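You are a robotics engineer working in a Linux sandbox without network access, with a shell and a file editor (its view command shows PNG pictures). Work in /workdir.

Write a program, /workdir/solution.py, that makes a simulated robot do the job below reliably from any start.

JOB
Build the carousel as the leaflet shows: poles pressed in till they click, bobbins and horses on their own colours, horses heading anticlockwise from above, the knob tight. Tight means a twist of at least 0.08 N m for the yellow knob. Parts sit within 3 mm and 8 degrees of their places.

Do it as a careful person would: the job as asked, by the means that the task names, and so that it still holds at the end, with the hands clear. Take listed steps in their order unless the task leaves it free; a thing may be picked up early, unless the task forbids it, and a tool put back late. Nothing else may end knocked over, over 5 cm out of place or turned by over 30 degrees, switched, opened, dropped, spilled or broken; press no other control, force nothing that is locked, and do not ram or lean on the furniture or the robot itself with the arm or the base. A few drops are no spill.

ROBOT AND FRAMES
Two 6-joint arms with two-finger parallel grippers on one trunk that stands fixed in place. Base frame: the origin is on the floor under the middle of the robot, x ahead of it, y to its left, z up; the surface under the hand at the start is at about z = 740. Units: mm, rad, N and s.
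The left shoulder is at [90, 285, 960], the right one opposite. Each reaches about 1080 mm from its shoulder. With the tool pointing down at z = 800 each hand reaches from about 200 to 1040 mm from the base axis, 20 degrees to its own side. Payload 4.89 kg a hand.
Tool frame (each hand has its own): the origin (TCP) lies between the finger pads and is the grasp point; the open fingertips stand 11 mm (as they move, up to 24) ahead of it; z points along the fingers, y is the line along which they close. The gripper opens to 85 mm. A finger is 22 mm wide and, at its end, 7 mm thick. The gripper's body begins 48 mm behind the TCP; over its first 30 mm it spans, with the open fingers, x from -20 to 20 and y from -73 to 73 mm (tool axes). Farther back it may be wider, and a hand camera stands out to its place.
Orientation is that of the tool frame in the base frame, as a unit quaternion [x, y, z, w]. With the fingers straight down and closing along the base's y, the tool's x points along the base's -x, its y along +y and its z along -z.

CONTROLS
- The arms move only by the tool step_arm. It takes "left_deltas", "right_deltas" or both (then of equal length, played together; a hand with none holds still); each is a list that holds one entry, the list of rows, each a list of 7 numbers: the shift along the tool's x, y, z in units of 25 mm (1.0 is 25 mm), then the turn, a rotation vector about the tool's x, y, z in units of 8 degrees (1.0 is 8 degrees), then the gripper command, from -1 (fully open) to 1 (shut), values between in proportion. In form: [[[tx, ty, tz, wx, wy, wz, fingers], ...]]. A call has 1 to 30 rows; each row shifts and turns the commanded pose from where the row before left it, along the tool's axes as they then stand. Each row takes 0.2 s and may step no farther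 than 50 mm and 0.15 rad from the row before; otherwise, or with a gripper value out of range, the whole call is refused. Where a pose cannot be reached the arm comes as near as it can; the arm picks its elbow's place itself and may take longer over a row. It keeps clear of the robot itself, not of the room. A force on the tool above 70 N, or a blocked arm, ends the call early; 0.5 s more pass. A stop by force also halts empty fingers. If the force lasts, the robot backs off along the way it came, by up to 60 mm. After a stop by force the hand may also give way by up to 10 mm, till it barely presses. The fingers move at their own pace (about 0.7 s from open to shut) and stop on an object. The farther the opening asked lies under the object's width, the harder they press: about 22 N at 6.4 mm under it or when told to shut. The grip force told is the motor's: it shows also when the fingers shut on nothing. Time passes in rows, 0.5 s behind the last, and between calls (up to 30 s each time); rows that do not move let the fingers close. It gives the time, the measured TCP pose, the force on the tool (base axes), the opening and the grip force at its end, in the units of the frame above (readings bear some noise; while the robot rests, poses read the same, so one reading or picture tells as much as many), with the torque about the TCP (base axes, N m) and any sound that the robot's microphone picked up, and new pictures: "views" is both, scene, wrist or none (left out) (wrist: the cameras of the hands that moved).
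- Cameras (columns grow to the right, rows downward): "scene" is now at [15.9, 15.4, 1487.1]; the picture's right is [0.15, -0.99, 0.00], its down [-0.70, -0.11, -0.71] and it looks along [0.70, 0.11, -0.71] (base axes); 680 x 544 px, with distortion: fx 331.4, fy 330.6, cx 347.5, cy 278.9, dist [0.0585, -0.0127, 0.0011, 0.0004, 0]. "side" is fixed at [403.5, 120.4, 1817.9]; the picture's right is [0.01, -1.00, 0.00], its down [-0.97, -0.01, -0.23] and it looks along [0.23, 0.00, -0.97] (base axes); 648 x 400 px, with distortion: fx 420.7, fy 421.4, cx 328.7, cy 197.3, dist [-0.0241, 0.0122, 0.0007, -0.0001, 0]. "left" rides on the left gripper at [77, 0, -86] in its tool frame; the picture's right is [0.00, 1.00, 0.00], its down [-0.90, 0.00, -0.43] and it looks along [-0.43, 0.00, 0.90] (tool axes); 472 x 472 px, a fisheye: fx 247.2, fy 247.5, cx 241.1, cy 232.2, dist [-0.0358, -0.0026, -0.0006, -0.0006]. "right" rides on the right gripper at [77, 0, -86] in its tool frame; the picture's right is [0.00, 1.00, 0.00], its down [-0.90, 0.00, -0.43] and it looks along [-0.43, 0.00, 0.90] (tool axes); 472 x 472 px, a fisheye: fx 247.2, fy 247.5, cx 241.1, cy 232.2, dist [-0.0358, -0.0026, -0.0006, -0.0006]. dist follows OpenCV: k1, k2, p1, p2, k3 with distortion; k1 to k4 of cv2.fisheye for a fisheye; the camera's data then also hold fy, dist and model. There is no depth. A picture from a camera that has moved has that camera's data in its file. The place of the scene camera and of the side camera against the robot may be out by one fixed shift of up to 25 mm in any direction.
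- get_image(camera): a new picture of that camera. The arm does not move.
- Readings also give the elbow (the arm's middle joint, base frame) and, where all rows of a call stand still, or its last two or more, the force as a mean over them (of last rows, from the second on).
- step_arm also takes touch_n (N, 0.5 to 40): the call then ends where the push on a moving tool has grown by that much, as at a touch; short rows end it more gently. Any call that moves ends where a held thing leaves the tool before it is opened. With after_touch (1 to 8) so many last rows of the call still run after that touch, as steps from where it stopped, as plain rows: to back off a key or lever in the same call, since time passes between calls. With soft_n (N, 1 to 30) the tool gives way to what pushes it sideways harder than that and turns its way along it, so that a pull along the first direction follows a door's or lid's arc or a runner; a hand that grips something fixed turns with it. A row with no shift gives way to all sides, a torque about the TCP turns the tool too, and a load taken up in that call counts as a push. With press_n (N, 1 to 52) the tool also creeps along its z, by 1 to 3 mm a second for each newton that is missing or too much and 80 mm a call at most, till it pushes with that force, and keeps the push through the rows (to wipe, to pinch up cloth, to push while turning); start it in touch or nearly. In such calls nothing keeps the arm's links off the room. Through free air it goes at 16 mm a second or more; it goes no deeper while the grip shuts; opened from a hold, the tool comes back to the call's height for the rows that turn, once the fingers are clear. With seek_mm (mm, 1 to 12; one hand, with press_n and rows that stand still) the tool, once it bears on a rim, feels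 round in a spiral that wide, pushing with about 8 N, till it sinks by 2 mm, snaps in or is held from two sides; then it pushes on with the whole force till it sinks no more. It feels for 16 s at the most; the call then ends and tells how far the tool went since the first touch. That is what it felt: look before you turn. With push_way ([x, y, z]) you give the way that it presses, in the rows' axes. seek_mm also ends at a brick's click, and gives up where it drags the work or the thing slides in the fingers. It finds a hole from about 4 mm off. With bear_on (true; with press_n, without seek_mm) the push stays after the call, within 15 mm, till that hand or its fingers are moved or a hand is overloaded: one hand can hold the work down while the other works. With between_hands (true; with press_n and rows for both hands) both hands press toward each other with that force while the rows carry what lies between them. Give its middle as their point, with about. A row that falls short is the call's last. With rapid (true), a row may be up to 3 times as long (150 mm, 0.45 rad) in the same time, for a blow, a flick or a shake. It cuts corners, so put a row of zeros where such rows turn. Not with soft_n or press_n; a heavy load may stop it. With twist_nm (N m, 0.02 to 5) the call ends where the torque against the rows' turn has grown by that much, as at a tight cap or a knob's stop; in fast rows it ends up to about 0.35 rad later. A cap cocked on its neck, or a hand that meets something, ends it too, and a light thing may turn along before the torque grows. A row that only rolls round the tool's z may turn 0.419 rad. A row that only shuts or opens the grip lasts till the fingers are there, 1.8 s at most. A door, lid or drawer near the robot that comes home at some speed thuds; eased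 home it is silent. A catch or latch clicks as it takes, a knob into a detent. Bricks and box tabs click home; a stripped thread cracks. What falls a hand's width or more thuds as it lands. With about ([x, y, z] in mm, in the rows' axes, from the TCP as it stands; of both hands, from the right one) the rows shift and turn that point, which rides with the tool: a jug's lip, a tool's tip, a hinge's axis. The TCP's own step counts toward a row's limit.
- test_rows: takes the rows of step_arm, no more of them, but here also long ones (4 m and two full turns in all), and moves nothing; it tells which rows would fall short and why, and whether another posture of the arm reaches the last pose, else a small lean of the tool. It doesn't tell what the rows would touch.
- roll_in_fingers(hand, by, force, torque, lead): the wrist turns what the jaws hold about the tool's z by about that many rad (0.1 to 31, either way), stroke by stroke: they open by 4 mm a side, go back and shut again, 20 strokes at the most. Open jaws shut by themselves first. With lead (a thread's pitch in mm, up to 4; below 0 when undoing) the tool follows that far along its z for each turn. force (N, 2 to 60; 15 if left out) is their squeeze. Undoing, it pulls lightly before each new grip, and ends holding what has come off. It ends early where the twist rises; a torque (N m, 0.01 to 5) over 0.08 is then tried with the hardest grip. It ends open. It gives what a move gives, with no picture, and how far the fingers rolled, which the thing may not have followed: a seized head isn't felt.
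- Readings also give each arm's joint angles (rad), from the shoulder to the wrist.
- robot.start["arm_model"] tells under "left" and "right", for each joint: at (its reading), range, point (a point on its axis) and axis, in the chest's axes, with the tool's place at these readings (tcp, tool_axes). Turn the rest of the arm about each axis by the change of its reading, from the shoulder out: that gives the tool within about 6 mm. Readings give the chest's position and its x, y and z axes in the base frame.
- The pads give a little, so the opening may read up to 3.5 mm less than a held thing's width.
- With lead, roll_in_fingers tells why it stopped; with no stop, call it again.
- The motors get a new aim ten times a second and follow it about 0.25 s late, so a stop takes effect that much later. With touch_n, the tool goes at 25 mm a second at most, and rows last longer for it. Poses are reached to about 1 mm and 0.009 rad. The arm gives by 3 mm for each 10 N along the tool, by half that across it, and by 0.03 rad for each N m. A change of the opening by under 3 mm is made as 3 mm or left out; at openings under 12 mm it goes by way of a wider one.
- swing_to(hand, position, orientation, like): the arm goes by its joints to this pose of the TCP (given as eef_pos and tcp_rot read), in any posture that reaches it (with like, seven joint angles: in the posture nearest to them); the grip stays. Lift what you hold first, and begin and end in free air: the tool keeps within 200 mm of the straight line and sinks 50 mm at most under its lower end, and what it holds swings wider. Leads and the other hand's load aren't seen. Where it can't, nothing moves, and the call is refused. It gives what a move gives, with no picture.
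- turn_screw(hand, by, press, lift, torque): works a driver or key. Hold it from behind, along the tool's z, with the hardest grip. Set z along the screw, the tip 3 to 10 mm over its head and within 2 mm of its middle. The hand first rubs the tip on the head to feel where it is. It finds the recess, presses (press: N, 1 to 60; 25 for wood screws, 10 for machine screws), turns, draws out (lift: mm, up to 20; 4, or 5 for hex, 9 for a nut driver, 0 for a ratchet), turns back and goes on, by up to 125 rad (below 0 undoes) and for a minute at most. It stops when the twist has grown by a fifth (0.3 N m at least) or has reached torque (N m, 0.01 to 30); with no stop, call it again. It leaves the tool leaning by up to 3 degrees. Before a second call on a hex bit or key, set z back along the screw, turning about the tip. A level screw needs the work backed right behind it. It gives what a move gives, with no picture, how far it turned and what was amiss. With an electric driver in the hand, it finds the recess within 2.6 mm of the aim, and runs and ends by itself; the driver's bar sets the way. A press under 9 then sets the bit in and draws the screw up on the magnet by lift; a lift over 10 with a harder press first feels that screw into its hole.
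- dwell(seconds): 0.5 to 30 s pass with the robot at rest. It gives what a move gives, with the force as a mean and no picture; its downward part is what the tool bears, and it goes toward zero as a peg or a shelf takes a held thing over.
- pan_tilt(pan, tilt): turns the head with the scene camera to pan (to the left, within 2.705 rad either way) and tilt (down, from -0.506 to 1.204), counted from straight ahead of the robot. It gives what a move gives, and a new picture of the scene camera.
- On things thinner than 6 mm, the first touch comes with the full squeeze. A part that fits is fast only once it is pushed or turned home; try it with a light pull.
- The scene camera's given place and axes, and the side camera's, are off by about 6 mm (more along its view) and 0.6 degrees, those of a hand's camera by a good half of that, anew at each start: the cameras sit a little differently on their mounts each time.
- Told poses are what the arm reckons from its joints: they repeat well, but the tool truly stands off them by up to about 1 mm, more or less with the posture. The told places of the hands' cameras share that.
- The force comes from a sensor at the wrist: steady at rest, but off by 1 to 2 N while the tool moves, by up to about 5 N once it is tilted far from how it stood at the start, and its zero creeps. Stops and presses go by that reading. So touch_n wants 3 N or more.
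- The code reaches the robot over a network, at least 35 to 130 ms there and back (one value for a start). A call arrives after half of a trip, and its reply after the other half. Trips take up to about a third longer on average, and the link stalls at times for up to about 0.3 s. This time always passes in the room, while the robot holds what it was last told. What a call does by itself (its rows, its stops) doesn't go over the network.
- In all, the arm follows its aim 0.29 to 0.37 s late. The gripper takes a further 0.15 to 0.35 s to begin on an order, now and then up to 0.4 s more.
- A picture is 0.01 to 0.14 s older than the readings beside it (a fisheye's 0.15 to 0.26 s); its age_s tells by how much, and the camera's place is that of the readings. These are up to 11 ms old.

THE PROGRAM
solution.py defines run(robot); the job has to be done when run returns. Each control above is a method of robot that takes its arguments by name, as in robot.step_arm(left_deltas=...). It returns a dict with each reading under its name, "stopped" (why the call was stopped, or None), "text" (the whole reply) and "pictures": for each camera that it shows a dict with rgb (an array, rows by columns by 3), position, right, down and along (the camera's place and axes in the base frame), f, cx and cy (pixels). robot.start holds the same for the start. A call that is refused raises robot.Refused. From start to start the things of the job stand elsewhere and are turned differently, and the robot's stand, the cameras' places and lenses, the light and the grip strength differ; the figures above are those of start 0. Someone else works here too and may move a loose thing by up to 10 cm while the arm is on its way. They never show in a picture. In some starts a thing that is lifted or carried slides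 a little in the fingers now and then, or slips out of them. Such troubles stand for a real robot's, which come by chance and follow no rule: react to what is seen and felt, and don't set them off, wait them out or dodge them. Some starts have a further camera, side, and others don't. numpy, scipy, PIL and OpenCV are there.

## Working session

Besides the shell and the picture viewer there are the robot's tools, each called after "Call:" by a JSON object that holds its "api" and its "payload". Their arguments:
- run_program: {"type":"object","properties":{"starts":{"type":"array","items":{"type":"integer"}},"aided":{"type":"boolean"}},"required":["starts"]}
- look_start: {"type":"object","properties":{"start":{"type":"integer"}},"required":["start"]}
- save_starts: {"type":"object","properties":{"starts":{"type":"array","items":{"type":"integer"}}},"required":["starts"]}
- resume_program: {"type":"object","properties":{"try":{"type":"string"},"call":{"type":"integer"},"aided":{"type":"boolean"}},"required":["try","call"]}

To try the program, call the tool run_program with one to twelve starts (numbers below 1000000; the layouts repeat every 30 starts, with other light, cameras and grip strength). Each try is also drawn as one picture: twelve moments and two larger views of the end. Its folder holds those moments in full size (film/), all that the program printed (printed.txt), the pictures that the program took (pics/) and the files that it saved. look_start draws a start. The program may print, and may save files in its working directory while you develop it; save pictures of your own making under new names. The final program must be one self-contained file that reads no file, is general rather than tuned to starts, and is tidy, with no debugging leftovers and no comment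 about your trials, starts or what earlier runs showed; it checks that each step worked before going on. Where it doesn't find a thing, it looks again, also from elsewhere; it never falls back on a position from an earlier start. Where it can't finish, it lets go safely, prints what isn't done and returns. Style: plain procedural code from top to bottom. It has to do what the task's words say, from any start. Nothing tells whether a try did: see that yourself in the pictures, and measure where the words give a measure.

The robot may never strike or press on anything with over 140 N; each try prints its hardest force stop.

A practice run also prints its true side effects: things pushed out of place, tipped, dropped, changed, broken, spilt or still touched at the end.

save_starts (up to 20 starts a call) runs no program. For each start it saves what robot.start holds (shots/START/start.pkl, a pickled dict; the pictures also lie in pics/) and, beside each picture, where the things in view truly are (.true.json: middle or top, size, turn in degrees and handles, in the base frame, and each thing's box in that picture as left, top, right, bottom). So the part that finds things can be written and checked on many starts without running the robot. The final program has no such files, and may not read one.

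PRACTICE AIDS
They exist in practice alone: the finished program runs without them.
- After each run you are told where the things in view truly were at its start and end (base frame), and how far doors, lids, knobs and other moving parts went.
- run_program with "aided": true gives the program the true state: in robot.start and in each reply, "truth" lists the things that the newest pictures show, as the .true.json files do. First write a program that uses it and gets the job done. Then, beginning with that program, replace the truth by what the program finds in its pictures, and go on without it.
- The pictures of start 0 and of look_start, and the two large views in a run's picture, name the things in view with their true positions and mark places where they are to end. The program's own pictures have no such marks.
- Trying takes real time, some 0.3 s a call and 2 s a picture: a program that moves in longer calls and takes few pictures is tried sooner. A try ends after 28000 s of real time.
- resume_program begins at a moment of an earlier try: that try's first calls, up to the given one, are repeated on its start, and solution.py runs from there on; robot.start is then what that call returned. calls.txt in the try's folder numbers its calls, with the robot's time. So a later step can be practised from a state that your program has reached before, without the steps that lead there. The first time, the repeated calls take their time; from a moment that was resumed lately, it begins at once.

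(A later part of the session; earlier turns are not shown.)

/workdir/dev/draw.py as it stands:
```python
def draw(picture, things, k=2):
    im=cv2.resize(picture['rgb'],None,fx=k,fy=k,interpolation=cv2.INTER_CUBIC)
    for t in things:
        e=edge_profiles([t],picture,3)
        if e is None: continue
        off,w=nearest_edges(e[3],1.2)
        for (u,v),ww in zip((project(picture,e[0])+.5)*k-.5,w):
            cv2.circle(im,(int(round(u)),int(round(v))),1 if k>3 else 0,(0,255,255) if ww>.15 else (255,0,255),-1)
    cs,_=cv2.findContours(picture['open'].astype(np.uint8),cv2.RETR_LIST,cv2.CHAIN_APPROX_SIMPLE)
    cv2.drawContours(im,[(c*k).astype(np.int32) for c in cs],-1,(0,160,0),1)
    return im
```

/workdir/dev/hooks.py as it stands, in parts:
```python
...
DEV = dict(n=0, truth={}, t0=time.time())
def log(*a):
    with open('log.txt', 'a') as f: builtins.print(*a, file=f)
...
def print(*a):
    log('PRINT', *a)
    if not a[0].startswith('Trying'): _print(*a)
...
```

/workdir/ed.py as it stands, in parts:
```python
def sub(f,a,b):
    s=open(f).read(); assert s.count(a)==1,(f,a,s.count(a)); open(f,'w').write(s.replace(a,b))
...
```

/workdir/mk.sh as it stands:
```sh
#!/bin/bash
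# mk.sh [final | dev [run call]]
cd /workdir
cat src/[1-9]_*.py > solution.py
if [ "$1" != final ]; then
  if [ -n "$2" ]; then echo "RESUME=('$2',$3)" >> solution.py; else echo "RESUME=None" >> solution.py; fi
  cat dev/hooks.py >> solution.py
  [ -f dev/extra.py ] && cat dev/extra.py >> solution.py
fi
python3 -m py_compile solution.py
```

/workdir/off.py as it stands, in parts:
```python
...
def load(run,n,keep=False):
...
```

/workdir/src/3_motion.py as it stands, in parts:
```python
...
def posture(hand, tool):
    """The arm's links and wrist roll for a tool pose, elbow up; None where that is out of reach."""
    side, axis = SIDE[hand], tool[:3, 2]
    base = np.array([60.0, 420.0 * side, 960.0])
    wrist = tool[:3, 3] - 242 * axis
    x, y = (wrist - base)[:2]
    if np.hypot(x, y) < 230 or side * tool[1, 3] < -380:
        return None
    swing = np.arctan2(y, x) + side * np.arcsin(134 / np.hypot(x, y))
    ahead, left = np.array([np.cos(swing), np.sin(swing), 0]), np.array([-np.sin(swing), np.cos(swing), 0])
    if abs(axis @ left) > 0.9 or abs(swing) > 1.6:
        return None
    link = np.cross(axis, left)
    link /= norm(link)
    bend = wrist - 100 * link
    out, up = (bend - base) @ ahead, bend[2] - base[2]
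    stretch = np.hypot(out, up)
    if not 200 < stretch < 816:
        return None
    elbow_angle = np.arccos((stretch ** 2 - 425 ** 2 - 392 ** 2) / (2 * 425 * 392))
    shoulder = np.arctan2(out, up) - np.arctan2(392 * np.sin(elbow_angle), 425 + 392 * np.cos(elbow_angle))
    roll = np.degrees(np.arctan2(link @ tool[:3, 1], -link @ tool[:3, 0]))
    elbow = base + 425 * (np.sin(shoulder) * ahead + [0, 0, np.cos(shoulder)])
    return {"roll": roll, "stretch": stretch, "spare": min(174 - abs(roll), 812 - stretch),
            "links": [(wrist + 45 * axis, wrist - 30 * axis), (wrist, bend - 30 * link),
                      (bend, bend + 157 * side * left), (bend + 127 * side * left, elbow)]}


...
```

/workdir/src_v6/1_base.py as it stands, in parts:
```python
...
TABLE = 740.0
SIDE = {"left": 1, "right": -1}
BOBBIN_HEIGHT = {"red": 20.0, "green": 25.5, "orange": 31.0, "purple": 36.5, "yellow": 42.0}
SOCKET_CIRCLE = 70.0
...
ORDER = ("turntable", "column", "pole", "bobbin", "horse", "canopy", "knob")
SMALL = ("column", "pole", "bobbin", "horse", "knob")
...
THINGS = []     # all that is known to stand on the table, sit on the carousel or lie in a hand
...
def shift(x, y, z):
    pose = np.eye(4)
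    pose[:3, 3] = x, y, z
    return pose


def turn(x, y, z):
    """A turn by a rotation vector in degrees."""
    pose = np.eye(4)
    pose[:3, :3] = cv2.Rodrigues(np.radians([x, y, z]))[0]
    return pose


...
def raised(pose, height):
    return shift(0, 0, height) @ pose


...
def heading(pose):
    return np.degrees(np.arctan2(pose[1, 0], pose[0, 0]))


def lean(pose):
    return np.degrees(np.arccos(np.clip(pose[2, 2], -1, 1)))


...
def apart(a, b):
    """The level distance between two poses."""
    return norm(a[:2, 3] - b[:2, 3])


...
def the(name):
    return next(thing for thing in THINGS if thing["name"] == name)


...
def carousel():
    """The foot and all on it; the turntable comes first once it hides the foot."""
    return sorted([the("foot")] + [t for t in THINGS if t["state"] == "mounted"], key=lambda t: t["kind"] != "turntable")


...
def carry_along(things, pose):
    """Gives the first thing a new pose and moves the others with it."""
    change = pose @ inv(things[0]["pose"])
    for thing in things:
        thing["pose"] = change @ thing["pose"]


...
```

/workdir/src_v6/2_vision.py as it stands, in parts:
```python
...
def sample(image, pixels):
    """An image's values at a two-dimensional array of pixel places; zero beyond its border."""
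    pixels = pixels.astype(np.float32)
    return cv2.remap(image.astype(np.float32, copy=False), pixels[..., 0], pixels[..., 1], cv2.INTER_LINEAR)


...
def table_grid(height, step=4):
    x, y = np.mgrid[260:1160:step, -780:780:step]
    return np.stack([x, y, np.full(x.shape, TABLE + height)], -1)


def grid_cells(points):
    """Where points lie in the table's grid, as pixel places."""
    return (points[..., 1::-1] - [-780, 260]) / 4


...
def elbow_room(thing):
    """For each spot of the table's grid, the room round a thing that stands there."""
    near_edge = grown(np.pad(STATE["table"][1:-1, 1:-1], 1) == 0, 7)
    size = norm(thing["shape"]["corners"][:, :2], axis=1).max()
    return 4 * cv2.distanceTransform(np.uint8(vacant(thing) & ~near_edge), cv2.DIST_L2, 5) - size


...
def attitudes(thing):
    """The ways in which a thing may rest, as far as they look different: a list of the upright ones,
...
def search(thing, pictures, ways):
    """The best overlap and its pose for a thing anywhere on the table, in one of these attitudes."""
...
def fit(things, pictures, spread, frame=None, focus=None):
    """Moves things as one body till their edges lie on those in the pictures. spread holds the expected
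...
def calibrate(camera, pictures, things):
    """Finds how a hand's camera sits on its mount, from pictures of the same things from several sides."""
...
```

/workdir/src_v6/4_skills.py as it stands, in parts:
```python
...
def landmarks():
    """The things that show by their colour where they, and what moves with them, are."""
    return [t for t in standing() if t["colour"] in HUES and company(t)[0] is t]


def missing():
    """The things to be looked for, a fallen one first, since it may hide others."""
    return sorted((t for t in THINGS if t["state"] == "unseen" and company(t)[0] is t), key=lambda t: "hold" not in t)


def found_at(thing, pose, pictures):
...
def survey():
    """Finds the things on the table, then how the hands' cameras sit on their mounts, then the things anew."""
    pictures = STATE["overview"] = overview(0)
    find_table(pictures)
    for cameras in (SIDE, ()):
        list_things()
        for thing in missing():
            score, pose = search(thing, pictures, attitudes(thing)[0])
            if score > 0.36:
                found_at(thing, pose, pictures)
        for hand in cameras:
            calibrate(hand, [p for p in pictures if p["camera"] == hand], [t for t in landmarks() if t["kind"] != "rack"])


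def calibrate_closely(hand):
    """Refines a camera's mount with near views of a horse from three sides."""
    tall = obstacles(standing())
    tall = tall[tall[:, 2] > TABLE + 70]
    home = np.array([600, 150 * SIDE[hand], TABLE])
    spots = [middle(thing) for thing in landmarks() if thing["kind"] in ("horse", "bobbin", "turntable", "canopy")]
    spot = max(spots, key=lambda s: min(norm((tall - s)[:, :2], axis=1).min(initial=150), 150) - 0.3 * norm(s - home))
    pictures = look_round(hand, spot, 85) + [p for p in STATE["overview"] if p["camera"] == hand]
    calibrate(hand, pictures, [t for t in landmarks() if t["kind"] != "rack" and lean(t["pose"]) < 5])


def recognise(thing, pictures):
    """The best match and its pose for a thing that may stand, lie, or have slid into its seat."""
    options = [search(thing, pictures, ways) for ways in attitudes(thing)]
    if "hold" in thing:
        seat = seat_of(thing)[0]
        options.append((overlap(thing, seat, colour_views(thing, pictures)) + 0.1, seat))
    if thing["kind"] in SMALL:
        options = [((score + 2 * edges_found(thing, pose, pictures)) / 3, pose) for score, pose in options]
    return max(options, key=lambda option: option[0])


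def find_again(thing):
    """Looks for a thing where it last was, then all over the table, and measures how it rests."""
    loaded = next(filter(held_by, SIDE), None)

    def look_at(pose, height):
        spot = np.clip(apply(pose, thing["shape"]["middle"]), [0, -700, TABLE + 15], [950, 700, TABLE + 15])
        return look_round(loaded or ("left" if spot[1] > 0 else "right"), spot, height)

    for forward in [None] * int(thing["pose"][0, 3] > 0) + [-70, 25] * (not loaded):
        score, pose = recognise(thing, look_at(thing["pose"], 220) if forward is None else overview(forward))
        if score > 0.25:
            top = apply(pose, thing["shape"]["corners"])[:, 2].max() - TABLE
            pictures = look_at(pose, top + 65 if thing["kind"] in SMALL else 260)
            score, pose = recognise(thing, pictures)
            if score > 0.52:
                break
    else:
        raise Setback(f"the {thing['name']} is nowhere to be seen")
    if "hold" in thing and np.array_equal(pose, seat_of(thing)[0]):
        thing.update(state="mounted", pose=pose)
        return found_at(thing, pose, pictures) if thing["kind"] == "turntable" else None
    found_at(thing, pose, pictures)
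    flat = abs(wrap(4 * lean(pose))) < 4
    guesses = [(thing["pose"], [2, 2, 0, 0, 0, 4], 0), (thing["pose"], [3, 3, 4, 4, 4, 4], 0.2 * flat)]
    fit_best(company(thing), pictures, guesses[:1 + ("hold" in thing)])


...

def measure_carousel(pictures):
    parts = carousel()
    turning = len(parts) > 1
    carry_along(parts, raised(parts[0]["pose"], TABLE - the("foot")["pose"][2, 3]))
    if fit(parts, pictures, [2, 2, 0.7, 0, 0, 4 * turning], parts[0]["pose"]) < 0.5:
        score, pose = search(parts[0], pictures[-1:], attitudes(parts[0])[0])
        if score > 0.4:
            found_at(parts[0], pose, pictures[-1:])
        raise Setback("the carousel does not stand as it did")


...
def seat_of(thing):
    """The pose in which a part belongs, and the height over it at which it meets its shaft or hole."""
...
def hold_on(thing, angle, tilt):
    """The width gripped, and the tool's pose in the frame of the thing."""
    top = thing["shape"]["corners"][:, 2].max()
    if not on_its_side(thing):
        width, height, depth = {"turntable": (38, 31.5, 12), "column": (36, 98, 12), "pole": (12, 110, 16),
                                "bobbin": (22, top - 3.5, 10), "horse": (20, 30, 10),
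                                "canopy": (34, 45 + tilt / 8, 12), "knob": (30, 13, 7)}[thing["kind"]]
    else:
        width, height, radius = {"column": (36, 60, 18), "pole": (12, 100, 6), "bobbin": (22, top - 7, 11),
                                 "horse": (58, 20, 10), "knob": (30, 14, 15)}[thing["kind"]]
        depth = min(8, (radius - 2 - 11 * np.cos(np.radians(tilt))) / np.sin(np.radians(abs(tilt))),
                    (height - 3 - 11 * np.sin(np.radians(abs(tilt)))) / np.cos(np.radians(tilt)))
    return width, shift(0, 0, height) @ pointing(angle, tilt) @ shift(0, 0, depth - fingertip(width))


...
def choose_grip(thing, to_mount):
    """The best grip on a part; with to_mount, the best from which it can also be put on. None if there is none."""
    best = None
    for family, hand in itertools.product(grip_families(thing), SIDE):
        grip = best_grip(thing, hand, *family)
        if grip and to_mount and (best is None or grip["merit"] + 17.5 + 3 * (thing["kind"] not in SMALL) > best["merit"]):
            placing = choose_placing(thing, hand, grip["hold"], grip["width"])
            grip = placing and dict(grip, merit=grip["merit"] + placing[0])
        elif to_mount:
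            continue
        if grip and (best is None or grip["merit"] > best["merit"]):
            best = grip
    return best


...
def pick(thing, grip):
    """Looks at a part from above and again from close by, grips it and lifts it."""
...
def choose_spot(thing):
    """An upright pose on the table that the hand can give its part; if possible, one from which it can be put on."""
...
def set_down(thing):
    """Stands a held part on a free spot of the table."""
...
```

```bash
cd /workdir; sed -n 351,700p src/4_skills.py; cat dev/hooks.py; ls dev
```

```text
        raise
    off = inv(tool) @ tool_pose(hand)
    hold = hold @ twist([off[0, 3], 0, off[2, 3], 0, turn_vector(off)[1], 0])
    thing.update(state="held", hand=hand, hold=hold, width=reading(hand, "width"))
    thing.pop("slot", None)
    rise(hand, 34 if thing["kind"] == "pole" else 16, 5)


def release(thing, state, pose, height):
    """Opens the fingers, notes where the part should now be, and withdraws upwards."""
    thing.update(state=state, pose=pose)
    set_fingers(thing["hand"], thing["width"] + 9)
    rise(thing["hand"], height)


def free_spots(thing):
    """Spots on the table with room for a part, those first that are near it and within both arms' reach."""
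    room = elbow_room(thing)[::7, ::7]
    spots = table_grid(0)[::7, ::7][room > 20]
    stretch = np.hypot(spots[:, 0] - 60, abs(spots[:, 1]) + 420)
    merit = np.minimum(room[room > 20], 60) - np.maximum(stretch - 820, 0) - norm(spots - middle(thing), axis=1) / 15
    return spots[np.argsort(-merit)]


def choose_spot(thing):
    """An upright pose on the table that the hand can give its part; if possible, one from which it can be put on."""
    hand, cloud, poses = thing["hand"], obstacles(standing()), []
    tipped = turn(*thing["hold"][:3, 1] * -28 * (thing["kind"] == "knob" and lean(thing["hold"]) < 105))    # it rights itself
    for spot in free_spots(thing)[:150]:
        ways = [shift(*spot) @ turn(0, 0, angle) @ tipped for angle in range(0, 360, 30)]
        ways = [way for way in ways if all(
            clearance(hand, raised(way @ thing["hold"], height), thing["width"] + 9, cloud + [0, 0, 15]) > 10
            for height in (15, 40, 70))]
        ways.sort(key=lambda way: norm(turn_vector(inv(thing["pose"]) @ way)))
        for way in ways[:12 if thing["kind"] == "horse" else 1]:
            if choose_grip(dict(thing, state="loose", pose=way), True):
                return way
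            poses.append(way)
        if len(poses) > 15:
            break
    if not poses:
        raise Setback(f"there is no room to set the {thing['name']} down")
    return poses[0]


def set_down(thing):
    """Stands a held part on a free spot of the table."""
    hand, pose = thing["hand"], choose_spot(thing)
    travel(hand, raised(pose @ thing["hold"], 20))
    check_hold(thing, look(hand))
    settle(hand, raised(pose @ thing["hold"], 15), within=1.5)
    lower(hand, 24, 0.8, 3.5)
    release(thing, "loose", upright(pose), 45)


def shift_aside(thing):
    """Stands a part on a better spot; if it is hemmed in, a neighbour is moved instead."""
    loose = [t for t in standing() if t["state"] == "loose" and t["kind"] in ORDER and (t is thing or "slot" not in t)]
    for part in sorted(loose, key=lambda t: norm(middle(t) - middle(thing)))[:3]:
        grip = choose_grip(part, False)
        if grip and norm(obstacles([part]) - middle(thing), axis=1).min() < 70:
            pick(part, grip)
            return set_down(part)
    company(thing)[0]["state"] = "unseen"
    raise Setback(f"neither hand can take the {thing['name']}")


# ---------------------------------------------------------------- putting a part on

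def aim(thing, angle, height, offset=(0, 0)):
    """The tool pose that holds a part at a height over its seat, and the part's mouth in the tool frame."""
    pose = shift(*offset, height) @ seat_of(thing)[0] @ turn(0, 0, angle)
    return pose @ thing["hold"], apply(inv(thing["hold"]), mouth(thing))


def entrance(thing):
    """The top of the shaft or hole that takes a part."""
    seat, entry = seat_of(thing)
    return apply(raised(seat, entry), mouth(thing))


def height_left(thing):
    return thing["pose"][2, 3] - seat_of(thing)[0][2, 3]


def take_bearings(thing, pictures):
    """Measures a held part and, as exactly as possible, the place where it goes on. A small part that
    has slid is stood down to be gripped anew, unless it is a pole, which would not stand safely."""
    if not check_hold(thing, pictures[-1]) and thing["kind"] in SMALL and thing["kind"] != "pole":
        set_down(thing)
        raise Setback(f"the {thing['name']} slid in the fingers")
    measure_carousel(pictures)
    fit(carousel(), pictures, [0.6, 0.6, 0.4, 0, 0, 0], focus=entrance(thing))


def gauge(pole, angle):
    """A picture tells only the line on which the end of a held pole lies; a touch on its socket's rim tells where."""
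    hand, entry = pole["hand"], seat_of(pole)[1]
    outward = (entrance(pole) - the("foot")["pose"][:3, 3])[:2] * 10 / SOCKET_CIRCLE
    settle(hand, *aim(pole, angle, hover_height(pole), outward), within=1.5)
    touched = not lower(hand, hover_height(pole) - entry + 9, 0.8, 3.5)
    if touched and abs(entry - height_left(pole)) > 1.5:
        sight = pole["pose"][:3, 3] - apply(tool_pose(hand), CAMERA)
        pole["hold"] = inv(shift(*sight * (entry - height_left(pole)) / sight[2]) @ pole["pose"]) @ tool_pose(hand)
    rise(hand, 5 if touched else 14, 2.5)


def feel_down(thing, angle, height, hanging):
    """Lowers a part to a height over its seat. Where it catches, it is shifted the way that it is pushed,
    or else to the next spot of a spiral. Returns whether it got there."""
    hand, entry, guesses = thing["hand"], seat_of(thing)[1], 0
    if lower(hand, height_left(thing) - entry - 4, 2.5):
        settle(hand, *aim(thing, angle, entry + 3))
    for _ in range(12):
        slowly = height_left(thing) - max(entry - 20, height)
        through = slowly < 1 or lower(hand, slowly, 0.8, 4)
        if through and height_left(thing) > height + 1.5:
            lower(hand, height_left(thing) - height, 5, 8)
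        if height_left(thing) < height + 2:
            return True
        play(hand, [raised(tool_pose(hand), -1.8)])
        force = feel(hand) - hanging
        if force[2] < 1.5:
            continue
        if norm(force[:2]) > max(0.8, 0.3 * force[2]):
            here = apply(thing["pose"], mouth(thing)) - entrance(thing)
            offset = here[:2] + force[:2] / norm(force[:2])
        else:
            guesses += 1
            pitch = 0.5 if height_left(thing) < entry - 6 else 1.2
            offset = pitch * np.sqrt(guesses) * np.array([np.cos(2.4 * guesses), np.sin(2.4 * guesses)])
        rise(hand, 4, 2)
        settle(hand, *aim(thing, angle, height_left(thing), offset))
    return False


def heard_click():
    return any(line.startswith("heard") and ("snap" in line or "click" in line)
               for line in STATE["readings"]["text"].splitlines())


def press(hand, depth):
    """Pushes a pole down against the arm's spring and eases off again. Returns whether it is home:
    it clicked, or it bears more than any push fit takes."""
    lower(hand, depth, 0.6, 30)
    clicked = heard_click()
    force = feel(hand)[2]
    clicked |= heard_click() or force > 26
    rise(hand, max(0.25 * force, 1), 2)
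    return clicked or heard_click()


def start_thread(hand):
    """Turns the knob as far as the wrist goes, pressing lightly."""
    tool = tool_pose(hand)
    angles = np.arange(8, 160 - posture(hand, tool)["roll"], 11)
    play(hand, [tool @ turn(*tool[2, :3] * -angle) for angle in angles], press_n=4, twist_nm=KNOB_TWIST)


def comes_off(hand, hanging):
    """Lifts a part in small steps, and eases off as soon as it pulls the carousel along."""
    for _ in range(8):
        rise(hand, 2, 1)
        pull = hanging[2] - feel(hand)[2]
        if pull > 3.5:
            rise(hand, -0.5 * pull, 1)
            return False
    return True


def mount(thing):
    """Carries a held part to its shaft or hole, lowers it and lets go."""
    hand, kind = thing["hand"], thing["kind"]
    placing = choose_placing(thing, hand, thing["hold"], thing["width"])
    if placing:
        pictures = [go_and_look(hand, aim(thing, placing[1], hover_height(thing) + 10)[0], entrance(thing))]
        take_bearings(thing, pictures)
        placing = choose_placing(thing, hand, thing["hold"], thing["width"])
    if not placing:
        set_down(thing)
        raise Setback(f"the {thing['name']} needs another grip")
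    _, angle, left = placing
    travel(hand, aim(thing, angle, hover_height(thing))[0])
    take_bearings(thing, pictures + [look(hand)])
    if kind == "pole":
        gauge(thing, angle)
    hanging, height = feel(hand), 9 if kind == "knob" else max(left, 5)
    arrived = feel_down(thing, angle, height, hanging) or height_left(thing) < seat_of(thing)[1] - 50
    if arrived and kind == "knob":
        start_thread(hand)
    if (not arrived or kind == "knob") and comes_off(hand, hanging):
        rise(hand, max(hover_height(thing) - height_left(thing), 1), 4)
        if kind != "pole":
            set_down(thing)
        raise Setback(f"the {thing['name']} did not go on")
    if kind == "pole":
        lower(hand, 10, 0.8, 3.5)
        thing["fast"] = press(hand, 9)
    elif kind != "knob" and not left:
        lower(hand, 7, 0.8, 3.5)
    if kind == "knob":
        thing["state"] = "mounted"
        tighten(thing)
    else:
        release(thing, "mounted", seat_of(thing)[0] @ turn(0, 0, angle), hover_height(thing) - height_left(thing) + 15)


# ---------------------------------------------------------------- making a part fast and checking it

def tighten(knob):
    """Screws the knob down with the hand that is around it, till it resists with the twist wanted."""
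    hand, stopped = knob["hand"], None
    for _ in range(6):
        stopped = stopped or command("roll_in_fingers", hand=hand, by=31, force=20, torque=KNOB_TWIST,
                                     lead=THREAD_PITCH)["stopped"]
    knob["fast"] = "torque asked for" in (stopped or "")
    release(knob, "mounted", seat_of(knob)[0], 45)


def make_fast(thing):
    """Comes back to a mounted part to press a pole home with the fingertips, to square a horse between
    the fingers, or to tighten the knob."""
    grip, kind = choose_grip(thing, False), thing["kind"]
    if grip is None:
        raise Setback(f"neither hand can get at the {thing['name']}")
    hand, hold, above = grip["hand"], raised(grip["hold"], 5 * (kind == "knob")), max(hover_height(thing), 40)
    thing.update(hand=hand, hold=hold, width=grip["width"])
    take_over(hand)
    set_fingers(hand, 0 if kind == "pole" else grip["width"] + grip["gap"])
    measure_carousel([go_and_look(hand, raised(thing["pose"] @ hold, above + 20), middle(thing))])
    travel(hand, raised(thing["pose"] @ hold, above))
    settle(hand, raised(thing["pose"] @ hold, above), within=0.8)
    touched = not lower(hand, above, 0.8 if kind == "pole" else 3, 4)
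    if touched != (kind == "pole"):
        rise(hand, above)
        thing["state"] = "unseen"
        raise Setback(f"the {thing['name']} is not felt in its place")
    if kind == "knob":
        tighten(thing)
        return
    if kind == "pole":
        thing["fast"] = press(hand, 10)
    else:
        set_fingers(hand, grip["width"] - 14)
        thing["fast"] = abs(reading(hand, "width") - grip["width"] + 1) < 3
    release(thing, "mounted", thing["pose"], above + 15)


def inspect(thing):
    """Looks whether a mounted part is in its place and, if it is a horse, heads the right way."""
    hand, assumed = thing["hand"], thing["pose"]
    take_over(hand)
    picture = go_and_look(hand, raised(assumed @ thing["hold"], hover_height(thing) + 15), middle(thing), 60)
    measure_carousel([picture])
    assumed = thing["pose"]
    share = fit([thing], [picture], [0.5, 0.5, 2, 0.3, 0.3, 6 * (thing["kind"] == "horse")], assumed)
    error, thing["pose"] = inv(assumed) @ thing["pose"], assumed
    if share < 0.35 or abs(error[2, 3]) > 7:
        thing["state"] = "unseen"
        raise Setback(f"the {thing['name']} is not in its place")
    if thing["kind"] not in ("pole", "knob"):
        thing["fast"] = abs(heading(error)) < 4.5


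def install(thing):
    """Brings a part, from whatever state it is in, into its place."""
    if thing["state"] == "loose":
        for horse in parts(["horse"] * (thing["kind"] == "canopy")):      # another part may have nudged one
            horse["fast"] = False
            install(horse)
        for other in in_the_way(thing):
            shift_aside(other)
        grip = choose_grip(thing, True)
        if grip is None:
            shift_aside(thing)
            grip = choose_grip(thing, True)
        if grip is None:
            raise Setback(f"neither hand can put the {thing['name']} on")
        pick(thing, grip)
    if thing["state"] == "held":
        mount(thing)
    if not thing["fast"]:
        inspect(thing)
    if not thing["fast"]:
        make_fast(thing)
    if not thing["fast"]:
        raise Setback(f"the {thing['name']} does not sit right")


# ---------------------------------------------------------------- the job

def persist(step, *arguments):
    """Runs a step; after a setback it looks for what went missing and runs the step again."""
    for tries_left in reversed(range(8)):
        try:
            for thing in missing():
                find_again(thing)
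            return step(*arguments)
        except Setback as setback:
            if not tries_left or STATE["knocks"] > 1:
                raise
            print(f"Trying again: {setback}.")


def let_go(thing):
    """Lowers a held part on to whatever is beneath it and opens the fingers."""
    lower(thing["hand"], thing["pose"][2, 3] - TABLE + 10, 2, 4)
    release(thing, "loose", thing["pose"], 45)


def withdraw(hand):
    """Puts down what a hand still holds and takes it away from the work."""
    for put_down in (set_down, let_go, let_go):
        try:
            if held_by(hand):
                put_down(held_by(hand))
            return park(hand)
        except Setback as setback:
            print(f"Withdrawing: {setback}.")


def run(robot):
    STATE.update(robot=robot, readings=robot.start, knocks=0, tint={}, opening={hand: 85 for hand in SIDE},
                 mount={camera: np.eye(4) for camera in ("scene", *SIDE)})
    try:
        survey()
        for hand in reversed(SIDE):
            persist(calibrate_closely, hand)
        for thing in parts(ORDER):
            persist(install, thing)
        print("The carousel is built.")
    except Setback as setback:
        undone = [thing["name"] for thing in parts(ORDER) if not thing["fast"]]
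        print(f"Giving up: {setback}. Not done: {', '.join(undone)}.")
    for hand in SIDE:
        withdraw(hand)


# ======== development hooks (not part of the final program)
import builtins, pickle, time, os, sys, traceback
np.set_printoptions(precision=1, suppress=True, linewidth=200)
DEV = dict(n=0, truth={}, t0=time.time())
def log(*a):
    with open('log.txt', 'a') as f: builtins.print(*a, file=f)
def _truth(r):
    T = r.get('truth')
    if T:
        T = T['things'] if isinstance(T, dict) else T
        DEV['truth'] = T
def terr(t):
    c = [x for x in DEV['truth'] if t['name'] in x['name']]
    if not c: return ''
    x = min(c, key=lambda x: norm(middle(t) - x['centre']))
    if t['kind'] == 'pole' and norm(middle(t) - x['centre']) > 25: return ''
    return 'TRUE-err %s tilt %s' % (middle(t) - x['centre'], x['tilt']) + (' yaw %.1f' % wrap(heading(t['pose']) - x['yaw']) if t['kind'] == 'horse' else '')
class Spy:
    def __init__(s, r): s.r = r; s.Refused = r.Refused; s.start = r.start
    def __getattr__(s, name):
        def f(**k):
            r = getattr(s.r, name)(**k); DEV['n'] += 1
            if name == 'get_image':
                _truth(r); return r
            if name == 'dwell' and 'sound' not in r['text']: return r
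            h = k.get('hand') or ('left' if 'left_deltas' in k else 'right')
            who = [x.name for x in traceback.extract_stack() if x.name not in ('f', 'g', 'command', 'play')][-2:]
            o = {a: b for a, b in k.items() if 'deltas' not in a}
            extra = [l for l in r['text'].split('\n') if not l.startswith(('time_s', 'left_', 'right_', 'chest', 'head pan', 'truth')) and 'joints allow' not in l]
            extra = [l.replace(': the force on the tool changed by as much as was asked', ' TOUCH').replace("; the commanded pose now lies on the row's line, as far along as the tool got", '') for l in extra]
            log('#%d t%.0f' % (DEV['n'], r['time_s']), '/'.join(who), h[0], len(k.get(h + '_deltas', [[]])[0]), o or '', np.array(r[h + '_eef_pos']), 'F', np.array(r[h + '_ft_force']), 'Mz %.3f' % r[h + '_moment'][2], 'w', r[h + '_width'], 'g', r[h + '_finger_force'], ' | '.join(extra)[:400])
            return r
        return f
def wrapfn(name, after=None, before=None):
    orig = globals()[name]
    def g(*a, **k):
        b = before(*a, **k) if before else None
        t = time.time(); r = orig(*a, **k); DEV['dt'] = time.time() - t
        if after: after(r, b, *a, **k)
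        return r
    globals()[name] = g
def _fit_after(r, b, things, pictures, spread, frame=None, **k):
    t = things[0]; d = t['pose'] @ inv(b)
    log('   fit' + ('F' if 'focus' in k else ''), t['name'], t['state'], len(things), 'pics', [p.get('id') for p in pictures], 'share %.2f' % r, 'moved', middle(t) - apply(b, t['shape']['middle']), turn_vector(d), 'at', t['pose'][:3, 3], 'lean %.1f' % lean(t['pose']), terr(t))
wrapfn('fit', _fit_after, lambda things, *a, **k: things[0]['pose'].copy())
def light(t): return {k: (v.copy() if isinstance(v, np.ndarray) else v) for k, v in t.items() if k != 'shape'}
def _prep_after(r, b, camera, raw, blockers):
    r['id'] = DEV['n']; os.makedirs('snap', exist_ok=True)
    pickle.dump(dict(camera=camera, raw=raw, readings={k: v for k, v in STATE['readings'].items() if k != 'pictures'}, things=[light(t) for t in THINGS], truth=DEV['truth'],
                     state={k: v for k, v in STATE.items() if k not in ('robot', 'readings', 'overview')}), open('snap/%d.pkl' % DEV['n'], 'wb'))
wrapfn('prepare', _prep_after)
wrapfn('search', lambda r, b, t, *a, **k: log('   search', t['name'], '%.2f' % r[0], r[1][:3, 3], 'lean %.0f' % lean(r[1]), terr(dict(t, pose=r[1])), 'dt %.1f' % DEV['dt']))
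wrapfn('calibrate', lambda r, b, c, *a: log('   calib', c, STATE['mount'][c][:3, 3], turn_vector(STATE['mount'][c]) * 10, 'dt %.1f' % DEV['dt']))
wrapfn('choose_grip', lambda r, b, t, *a, **k: log('   grip', t['name'], a, r and (r['hand'], 'tilt %.0f' % (180 - lean(r['hold'])), 'gap', r['gap'], 'merit %.1f' % r['merit'], 'roll %.0f' % posture(r['hand'], r['pose'] @ r['hold'])['roll']), 'dt %.1f' % DEV['dt']))
wrapfn('route', lambda r, b, *a: DEV['dt'] > 1.5 and log('   route', r and len(r), 'dt %.1f' % DEV['dt']))
def _install_before(t):
    log('=====', t['name'], 'call', DEV['n'], 'real %.0f' % (time.time() - DEV['t0']))
    pickle.dump(dict(things=[light(t) for t in THINGS], state={k: v for k, v in STATE.items() if k not in ('robot', 'readings', 'overview')}), open('snap/state%d.pkl' % DEV['n'], 'wb'))
wrapfn('install', None, _install_before)
_print = print
def print(*a):
    log('PRINT', *a)
    if not a[0].startswith('Trying'): _print(*a)
def restore(d):
    STATE.update(d['state'])
    list_things()
    for t, l in zip(THINGS, d['things']):
        t.update(l)
        if t.get('done'): t['fast'] = True
        if 'sockets' in t: t['shape'] = turntable_shape(t['sockets'])
    STATE.update(d['state'])
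_run = run
def run(robot):
    spy = Spy(robot)
    try:
        if RESUME:
            restore(pickle.load(open('/workdir/runs/%s/snap/state%d.pkl' % RESUME, 'rb'))); DEV['n'] = RESUME[1]
            os.makedirs('snap', exist_ok=True)
            STATE.update(robot=spy, knocks=0); command('dwell', seconds=0.5); [persist(install, t) for t in parts(ORDER)]; [withdraw(h) for h in SIDE]
        else:
            _run(spy)
    except Exception:
        log('CRASH', traceback.format_exc()); _print('CRASH', traceback.format_exc()[-150:])
    finally:
        log('END real %.0f cpu %.0f' % (time.time() - DEV['t0'], time.process_time()))
chaos.py
draw.py
e1.py
e2.py
e3.py
feet.json
hooks.py
stop.py
x0.py
x1.py
```

```bash
cd /workdir; cp -r src src_v7; cat ed.py; cat pr.sh; cat lg.sh; cat dev/stop.py; python3 - <<'E'
import json,numpy as np
f=json.load(open('dev/feet.json'))
print(sorted((round(float(np.hypot(v[0]-60,420-abs(v[1])))),k,round(v[0]),round(v[1])) for k,v in f.items())[-12:])
E
awk 'length>120{print FILENAME": "FNR": "length}' src/*; ls runs | tail -3; ls pics | head -30; df -h /workdir | tail -1
```

```text
def sub(f,a,b):
    s=open(f).read(); assert s.count(a)==1,(f,a,s.count(a)); open(f,'w').write(s.replace(a,b))
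B,V,M,S=['/workdir/src/'+n for n in ('1_base.py','2_vision.py','3_motion.py','4_skills.py')]
#!/bin/bash
for d in /workdir/runs/$1*; do echo "-- $(basename $d)"; grep -n "PRINT\|CRASH\|END" $d/log.txt | sed 's/PRINT \(Trying again: \)\?//' | cut -c1-${W:-130}; done
#!/bin/bash
# lg.sh run from to
sed -n "$2,$3p" /workdir/runs/$1*/log.txt | sed -e 's/\(left\|right\) joints allow[^]]*\]//' -e 's/: the force on the tool changed.*got/ TOUCH/' | grep -v "travel/move" | cut -c1-${W:-260}
_install = install
def install(t):
    if the(STOP)['fast']: raise RuntimeError('stopped for practice')
    _install(t)
[(765, '9', 703, 5), (768, '12', 709, 10), (771, '4', 738, 52), (774, '21', 780, -135), (779, '15', 736, -32), (782, '0', 744, 40), (782, '17', 753, -58), (794, '23', 757, -40), (796, '8', 784, -90), (805, '18', 796, -94), (808, '14', 803, -102), (840, '25', 810, -42)]
src/1_base.py: 272: 121
src/4_skills.py: 104: 122
src/4_skills.py: 315: 123
src/4_skills.py: 378: 126
029_start87
029_start88
029_start89
/dev/vda        252G   15G   68G  18% /
```

```bash
cd /workdir; cat > e.py <<'E'
from ed import *
sub(B,'''    return sorted([the("foot")] + [t for t in THINGS if t["state"] == "mounted"], key=lambda t: t["kind"] != "turntable")
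''','''    mounted = [t for t in THINGS if t["state"] == "mounted"]
    return sorted([the("foot")] + mounted, key=lambda t: t["kind"] != "turntable")
''')
sub(S,'''            calibrate(hand, [p for p in pictures if p["camera"] == hand], [t for t in landmarks() if t["kind"] != "rack"])
''','''            calibrate(hand, [p for p in pictures if p["camera"] == hand], benchmarks())
''')
sub(S,'''    calibrate(hand, pictures, [t for t in landmarks() if t["kind"] != "rack" and lean(t["pose"]) < 5])
''','''    calibrate(hand, pictures, benchmarks())
''')
sub(S,'''def missing():
''','''def benchmarks():
    """The landmarks whose edges are clear enough to calibrate a camera by."""
    return [t for t in landmarks() if t["kind"] != "rack" and lean(t["pose"]) < 5]


def missing():
''')
sub(S,'''        if grip and to_mount and (best is None or grip["merit"] + 17.5 + 3 * (thing["kind"] not in SMALL) > best["merit"]):
''','''        if grip and to_mount and (best is None or grip["merit"] + most_for_placing > best["merit"]):
''')
sub(S,'''    best = None
    for family, hand''','''    best, most_for_placing = None, 17.5 if thing["kind"] in SMALL else 20.5
    for family, hand''')
sub(S,'''    tipped = turn(*thing["hold"][:3, 1] * -28 * (thing["kind"] == "knob" and lean(thing["hold"]) < 105))    # it rights itself
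''','''    rights_itself = thing["kind"] == "knob" and lean(thing["hold"]) < 105
    tipped = turn(*thing["hold"][:3, 1] * -28 * rights_itself)
''')
sub(S,'''def measure_carousel(pictures):
    parts = carousel()
    turning = len(parts) > 1
    carry_along(parts, raised(parts[0]["pose"], TABLE - the("foot")["pose"][2, 3]))
    if fit(parts, pictures, [2, 2, 0.7, 0, 0, 4 * turning], parts[0]["pose"]) < 0.5:
        score, pose = search(parts[0], pictures[-1:], attitudes(parts[0])[0])
        if score > 0.4:
            found_at(parts[0], pose, pictures[-1:])
''','''def measure_carousel(pictures):
    group = carousel()
    lead, turning = group[0], len(group) > 1
    carry_along(group, raised(lead["pose"], TABLE - the("foot")["pose"][2, 3]))
    if fit(group, pictures, [2, 2, 0.7, 0, 0, 4 * turning], lead["pose"]) < 0.5:
        score, pose = search(lead, pictures[-1:], attitudes(lead)[0])
        if score > 0.4:
            found_at(lead, pose, pictures[-1:])
''')
# the foot may be handled too
sub(S,'''    if "hold" in thing:
        seat = seat_of(thing)[0]
''','''    if may_be_seated(thing):
        seat = seat_of(thing)[0]
''')
sub(S,'''    if "hold" in thing and np.array_equal(pose''','''    if may_be_seated(thing) and np.array_equal(pose''')
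sub(S,'''def recognise(thing, pictures):
''','''def may_be_seated(thing):
    return thing["kind"] in ORDER and "hold" in thing


def recognise(thing, pictures):
''')
sub(S,'''                                "bobbin": (22, top - 3.5, 10), "horse": (20, 30, 10),
''','''                                "bobbin": (22, top - 3.5, 10), "horse": (20, 30, 10), "foot": (12, 198, 14),
''')
sub(S,'''def set_down(thing):
    """Stands a held part on a free spot of the table."""
    hand, pose = thing["hand"], choose_spot(thing)
''','''def set_down(thing, pose=None):
    """Stands a held part on the table, at this pose or else on a free spot."""
    hand, pose = thing["hand"], choose_spot(thing) if pose is None else pose
''')
sub(S,'''# ---------------------------------------------------------------- putting a part on
''','''def overreach(spots):
    """By how much a carousel at these spots would be too far away for the knob or for the far sockets."""
    x, y = spots[..., 0], abs(spots[..., 1])
    return np.maximum(np.hypot(x - ARM_BASE[0], y - ARM_BASE[1]) - 843, x - 822)


def draw_nearer(foot):
    """Carries the bare foot by its axle to the nearest free spot where the arms reach all of the carousel."""
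    for thing in filter(None, map(held_by, SIDE)):
        set_down(thing)
    spots = table_grid(0)[(elbow_room(foot) > 20) & (overreach(table_grid(0)) < -6)]
    grip = choose_grip(foot, False)
    if len(spots) and grip:
        pose = min((shift(*spot) @ turn(0, 0, heading(foot["pose"])) for spot in spots),
                   key=lambda pose: apart(pose, foot["pose"]))
        pick(foot, grip)
        set_down(foot, pose)


# ---------------------------------------------------------------- putting a part on
''')
sub(S,'''    """Brings a part, from whatever state it is in, into its place."""
''','''    """Brings a part, from whatever state it is in, into its place."""
    foot = the("foot")
    if foot["state"] == "held" or len(carousel()) == 1 and overreach(foot["pose"][:3, 3]) > 0:
        draw_nearer(foot)
''')
sub(S,'''np.hypot(spots[:, 0] - 60, abs(spots[:, 1]) + 420)''','''np.hypot(spots[:, 0] - ARM_BASE[0], abs(spots[:, 1]) + ARM_BASE[1])''')
sub(M,'''    base = np.array([60.0, 420.0 * side, 960.0])
''','''    base = ARM_BASE * [1, side, 1]
''')
sub(B,'''BOBBIN_HEIGHT = {''','''ARM_BASE = np.array([60.0, 420.0, 960.0])       # where the left arm's first two joint axes meet
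BOBBIN_HEIGHT = {''')
E
python3 e.py; ./mk.sh dev; cat dev/chaos.py; cat off.py | head -40
```

```text
import json
def _layout():
    if 'layout' not in DEV:
        T = STATE['robot'].start['truth']; T = T['things'] if isinstance(T, dict) else T
        c = [v for t in T if t['name'] in ('carousel foot', 'carousel turntable') for v in t['centre'][:2]]
        F = json.load(open('/workdir/dev/feet.json'))
        DEV['layout'] = int(min(F, key=lambda k: norm(np.subtract(F[k], c))))
    return DEV['layout']
_travel = travel
def travel(hand, goal):
    t = held_by(hand); plan = CHAOS.get(_layout(), {})
    key = t and (t['name'] + (str(t['socket']) if t['kind'] == 'pole' else ''))
    if key in plan and apart(tool_pose(hand), goal) > 30:
        way = route(hand, goal, 13); f = plan.pop(key)
        move(hand, way[:max(1, int(f * len(way)))])
        if plan.pop('topple ' + key, 0):
            rise(hand, 22); a = tool_pose(hand)
            ways = [a @ shift(0, 0, 15) @ turn(*v) @ shift(0, 0, -15) for v in ([(42, 0, 0), (-42, 0, 0)] if t['kind'] == 'horse' else [(0, 55, 0), (0, -55, 0)])]
            move(hand, between(hand, a, max(ways, key=lambda w: clearance(hand, w, t['width'] + 14, obstacles(standing()))), 10))
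        log('PRINT CHAOS drop', key, 'at', t['pose'][:3, 3])
        for o in (min(85, t['width'] + 14), STATE['opening'][hand]):
            command('step_arm', **{hand + '_deltas': [[[.2 * (t['kind'] == 'pole'), .1 * (t['kind'] == 'pole'), 0, 0, 0, 0, float(1 - o / 42.5)]] * 6]})
        feel(hand)
    _travel(hand, goal)
_press = press
def press(hand, depth):
    plan = CHAOS.get(_layout(), {})
    if held_by(hand) and plan.pop('noclick%d' % held_by(hand)['socket'], 0):
        log('PRINT CHAOS no press'); return False
    return _press(hand, depth)
_tighten = tighten
def tighten(k):
    if CHAOS.get(_layout(), {}).pop('notight', 0):
        log('PRINT CHAOS no tighten'); return release(k, 'mounted', seat_of(k)[0], 45)
    return _tighten(k)
_release = release
def release(t, state, pose, height):
    a = CHAOS.get(_layout(), {}).pop('skew ' + t['name'], 0) if state == 'mounted' else 0
    if a:
        log('PRINT CHAOS skew', a); h = t['hand']; tool = tool_pose(h)
        play(h, [t['pose'] @ turn(0, 0, a * s) @ inv(t['pose']) @ tool for s in (.25, .5, .75, 1, 1)])
    return _release(t, state, pose, height)
_start_thread = start_thread
def start_thread(hand):
    if CHAOS.get(_layout(), {}).pop('nothread', 0):
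        return log('PRINT CHAOS no thread')
    return _start_thread(hand)
"""offline helpers: load(run,n) restores the program's state at a picture"""
import pickle,glob,sys
src=''.join(open(f).read() for f in sorted(glob.glob('/workdir/src/[1-9]_*.py')))
exec(src); exec(open('/workdir/dev/draw.py').read())
np.set_printoptions(precision=2,suppress=True,linewidth=200)
STATE['neighbours']=[np.eye(4)]*2
list_things()
BASE=[dict(t) for t in THINGS]
_tt={}
def rundir(run): return glob.glob('/workdir/runs/%s*'%run)[0]
def load(run,n,keep=False):
    d=pickle.load(open(rundir(run)+'/snap/%d.pkl'%n,'rb'))
    if not keep:
        for t,b,l in zip(THINGS,BASE,d['things']):
            t.clear(); t['shape']=b['shape']; t.update(l)
            if 'sockets' in t:
                k=tuple(t['sockets'])
                if k not in _tt: _tt[k]=turntable_shape(k)
                t['shape']=_tt[k]
        STATE.update(d['state'])
        if 'table' in STATE:
            spots = table_grid(0)[STATE["table"] > 0]; hw = spots[:, 0].min() + 356; ac = spots[spots[:, 0] == hw, 1]
            THINGS[-2]['pose'],THINGS[-1]['pose']=shift(hw, ac.max() + 262, TABLE), shift(hw, ac.min() - 262, TABLE)
    STATE['readings']=d['readings']
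    h=d['camera']; bl=[]
    if h in SIDE:
        bl=[{"shape": hand_shape(round(reading(h, "width"))), "pose": tool_pose(h)}]
        if held_by(h): bl.append(dict(held_by(h)))
    p=prepare(h,d['raw'],bl); p['truth']=d['truth']; p['id']=n
    return p
def zoom(p,things,centre,half=60,k=5,raw=False):
    u,v=project(p,np.array(centre,float)).astype(int)
    im=cv2.resize(p['rgb'],None,fx=k,fy=k,interpolation=cv2.INTER_CUBIC) if raw else draw(p,things,k)
    im=cv2.copyMakeBorder(im,half*k,half*k,half*k,half*k,cv2.BORDER_CONSTANT)
    u=np.clip(u,0,p['rgb'].shape[1]);v=np.clip(v,0,p['rgb'].shape[0])
    return im[v*k:(v+2*half)*k,u*k:(u+2*half)*k]
def show(ims,cols,name='/workdir/v.png'):
    ims=ims+[np.zeros_like(ims[0])]*(-len(ims)%cols)
    cv2.imwrite(name,np.vstack([np.hstack(ims[i:i+cols]) for i in range(0,len(ims),cols)])[...,::-1])
import os,re,time
```

```bash
cd /workdir; cat > e.py <<'E'
from ed import *
sub(S,'''def set_down(thing, pose=None):
    """Stands a held part on the table, at this pose or else on a free spot."""
    hand, pose = thing["hand"], choose_spot(thing) if pose is None else pose
''','''def overreach(spots):
    """By how much a carousel at these spots would be too far away for the knob or for the far sockets."""
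    x, y = spots[..., 0], abs(spots[..., 1])
    return np.maximum(np.hypot(x - ARM_BASE[0], y - ARM_BASE[1]) - 843, x - 822)


def choose_site(foot):
    """The nearest pose for the foot that is free and lets the arms reach all of the carousel."""
    spots = table_grid(0)
    faults = np.maximum(overreach(spots) + 8, 0) + 3 * np.maximum(25 - elbow_room(foot), 0)
    cost = norm(spots - foot["pose"][:3, 3], axis=2) + 20 * faults
    return shift(*spots.reshape(-1, 3)[cost.argmin()]) @ turn(0, 0, heading(foot["pose"]))


def set_down(thing):
    """Stands a held part on a free spot of the table."""
    hand, pose = thing["hand"], choose_site(thing) if thing["kind"] == "foot" else choose_spot(thing)
''')
s=open(S).read()
a=s.index('def overreach(spots):', s.index('def shift_aside'))
b=s.index('# ---------------------------------------------------------------- putting a part on')
s=s[:a]+'''def draw_nearer(foot):
    """Carries the bare foot by its axle to where the arms can build on it."""
    for thing in filter(None, map(held_by, SIDE)):
        set_down(thing)
    grip = overreach(foot["pose"][:3, 3]) > 0 and choose_grip(foot, False)
    if grip:
        pick(foot, grip)
        set_down(foot)


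'''+s[b:]
open(S,'w').write(s)
E
python3 e.py
cat > dev/away.py <<'E'
_install0 = install
def install(t):
    if not DEV.get('away') and t['kind'] == 'turntable':
        DEV['away'] = 1
        foot = the('foot'); keep = globals()['choose_site']
        p = foot['pose'][:3, 3]; u = p - [60, 420 * np.sign(p[1]), TABLE]; u[2] = 0; u /= norm(u)
        room = elbow_room(foot)
        best = max([(overreach(q), tuple(q)) for r in (50, 70, 85, 100) for a in range(0, 360, 15) for q in [p + r * np.array([np.cos(np.radians(a)), np.sin(np.radians(a)), 0])] if sample(room, grid_cells(q[None, None]))[0, 0] > 15])
        globals()['choose_site'] = lambda f: shift(*best[1])
        log('PRINT AWAY', p, best)
        pick(foot, choose_grip(foot, False)); set_down(foot)
        globals()['choose_site'] = keep
        if int(p[0]) % 2:
            log('PRINT AWAY with the turntable in hand'); pick(t, choose_grip(t, False))
    if STOP and the(STOP)['fast']: raise RuntimeError('stopped for practice')
    _install0(t)
E
cat dev/away.py > dev/extra.py; echo "STOP='column'" >> dev/extra.py; ./mk.sh dev
```

```text
(no output)
```

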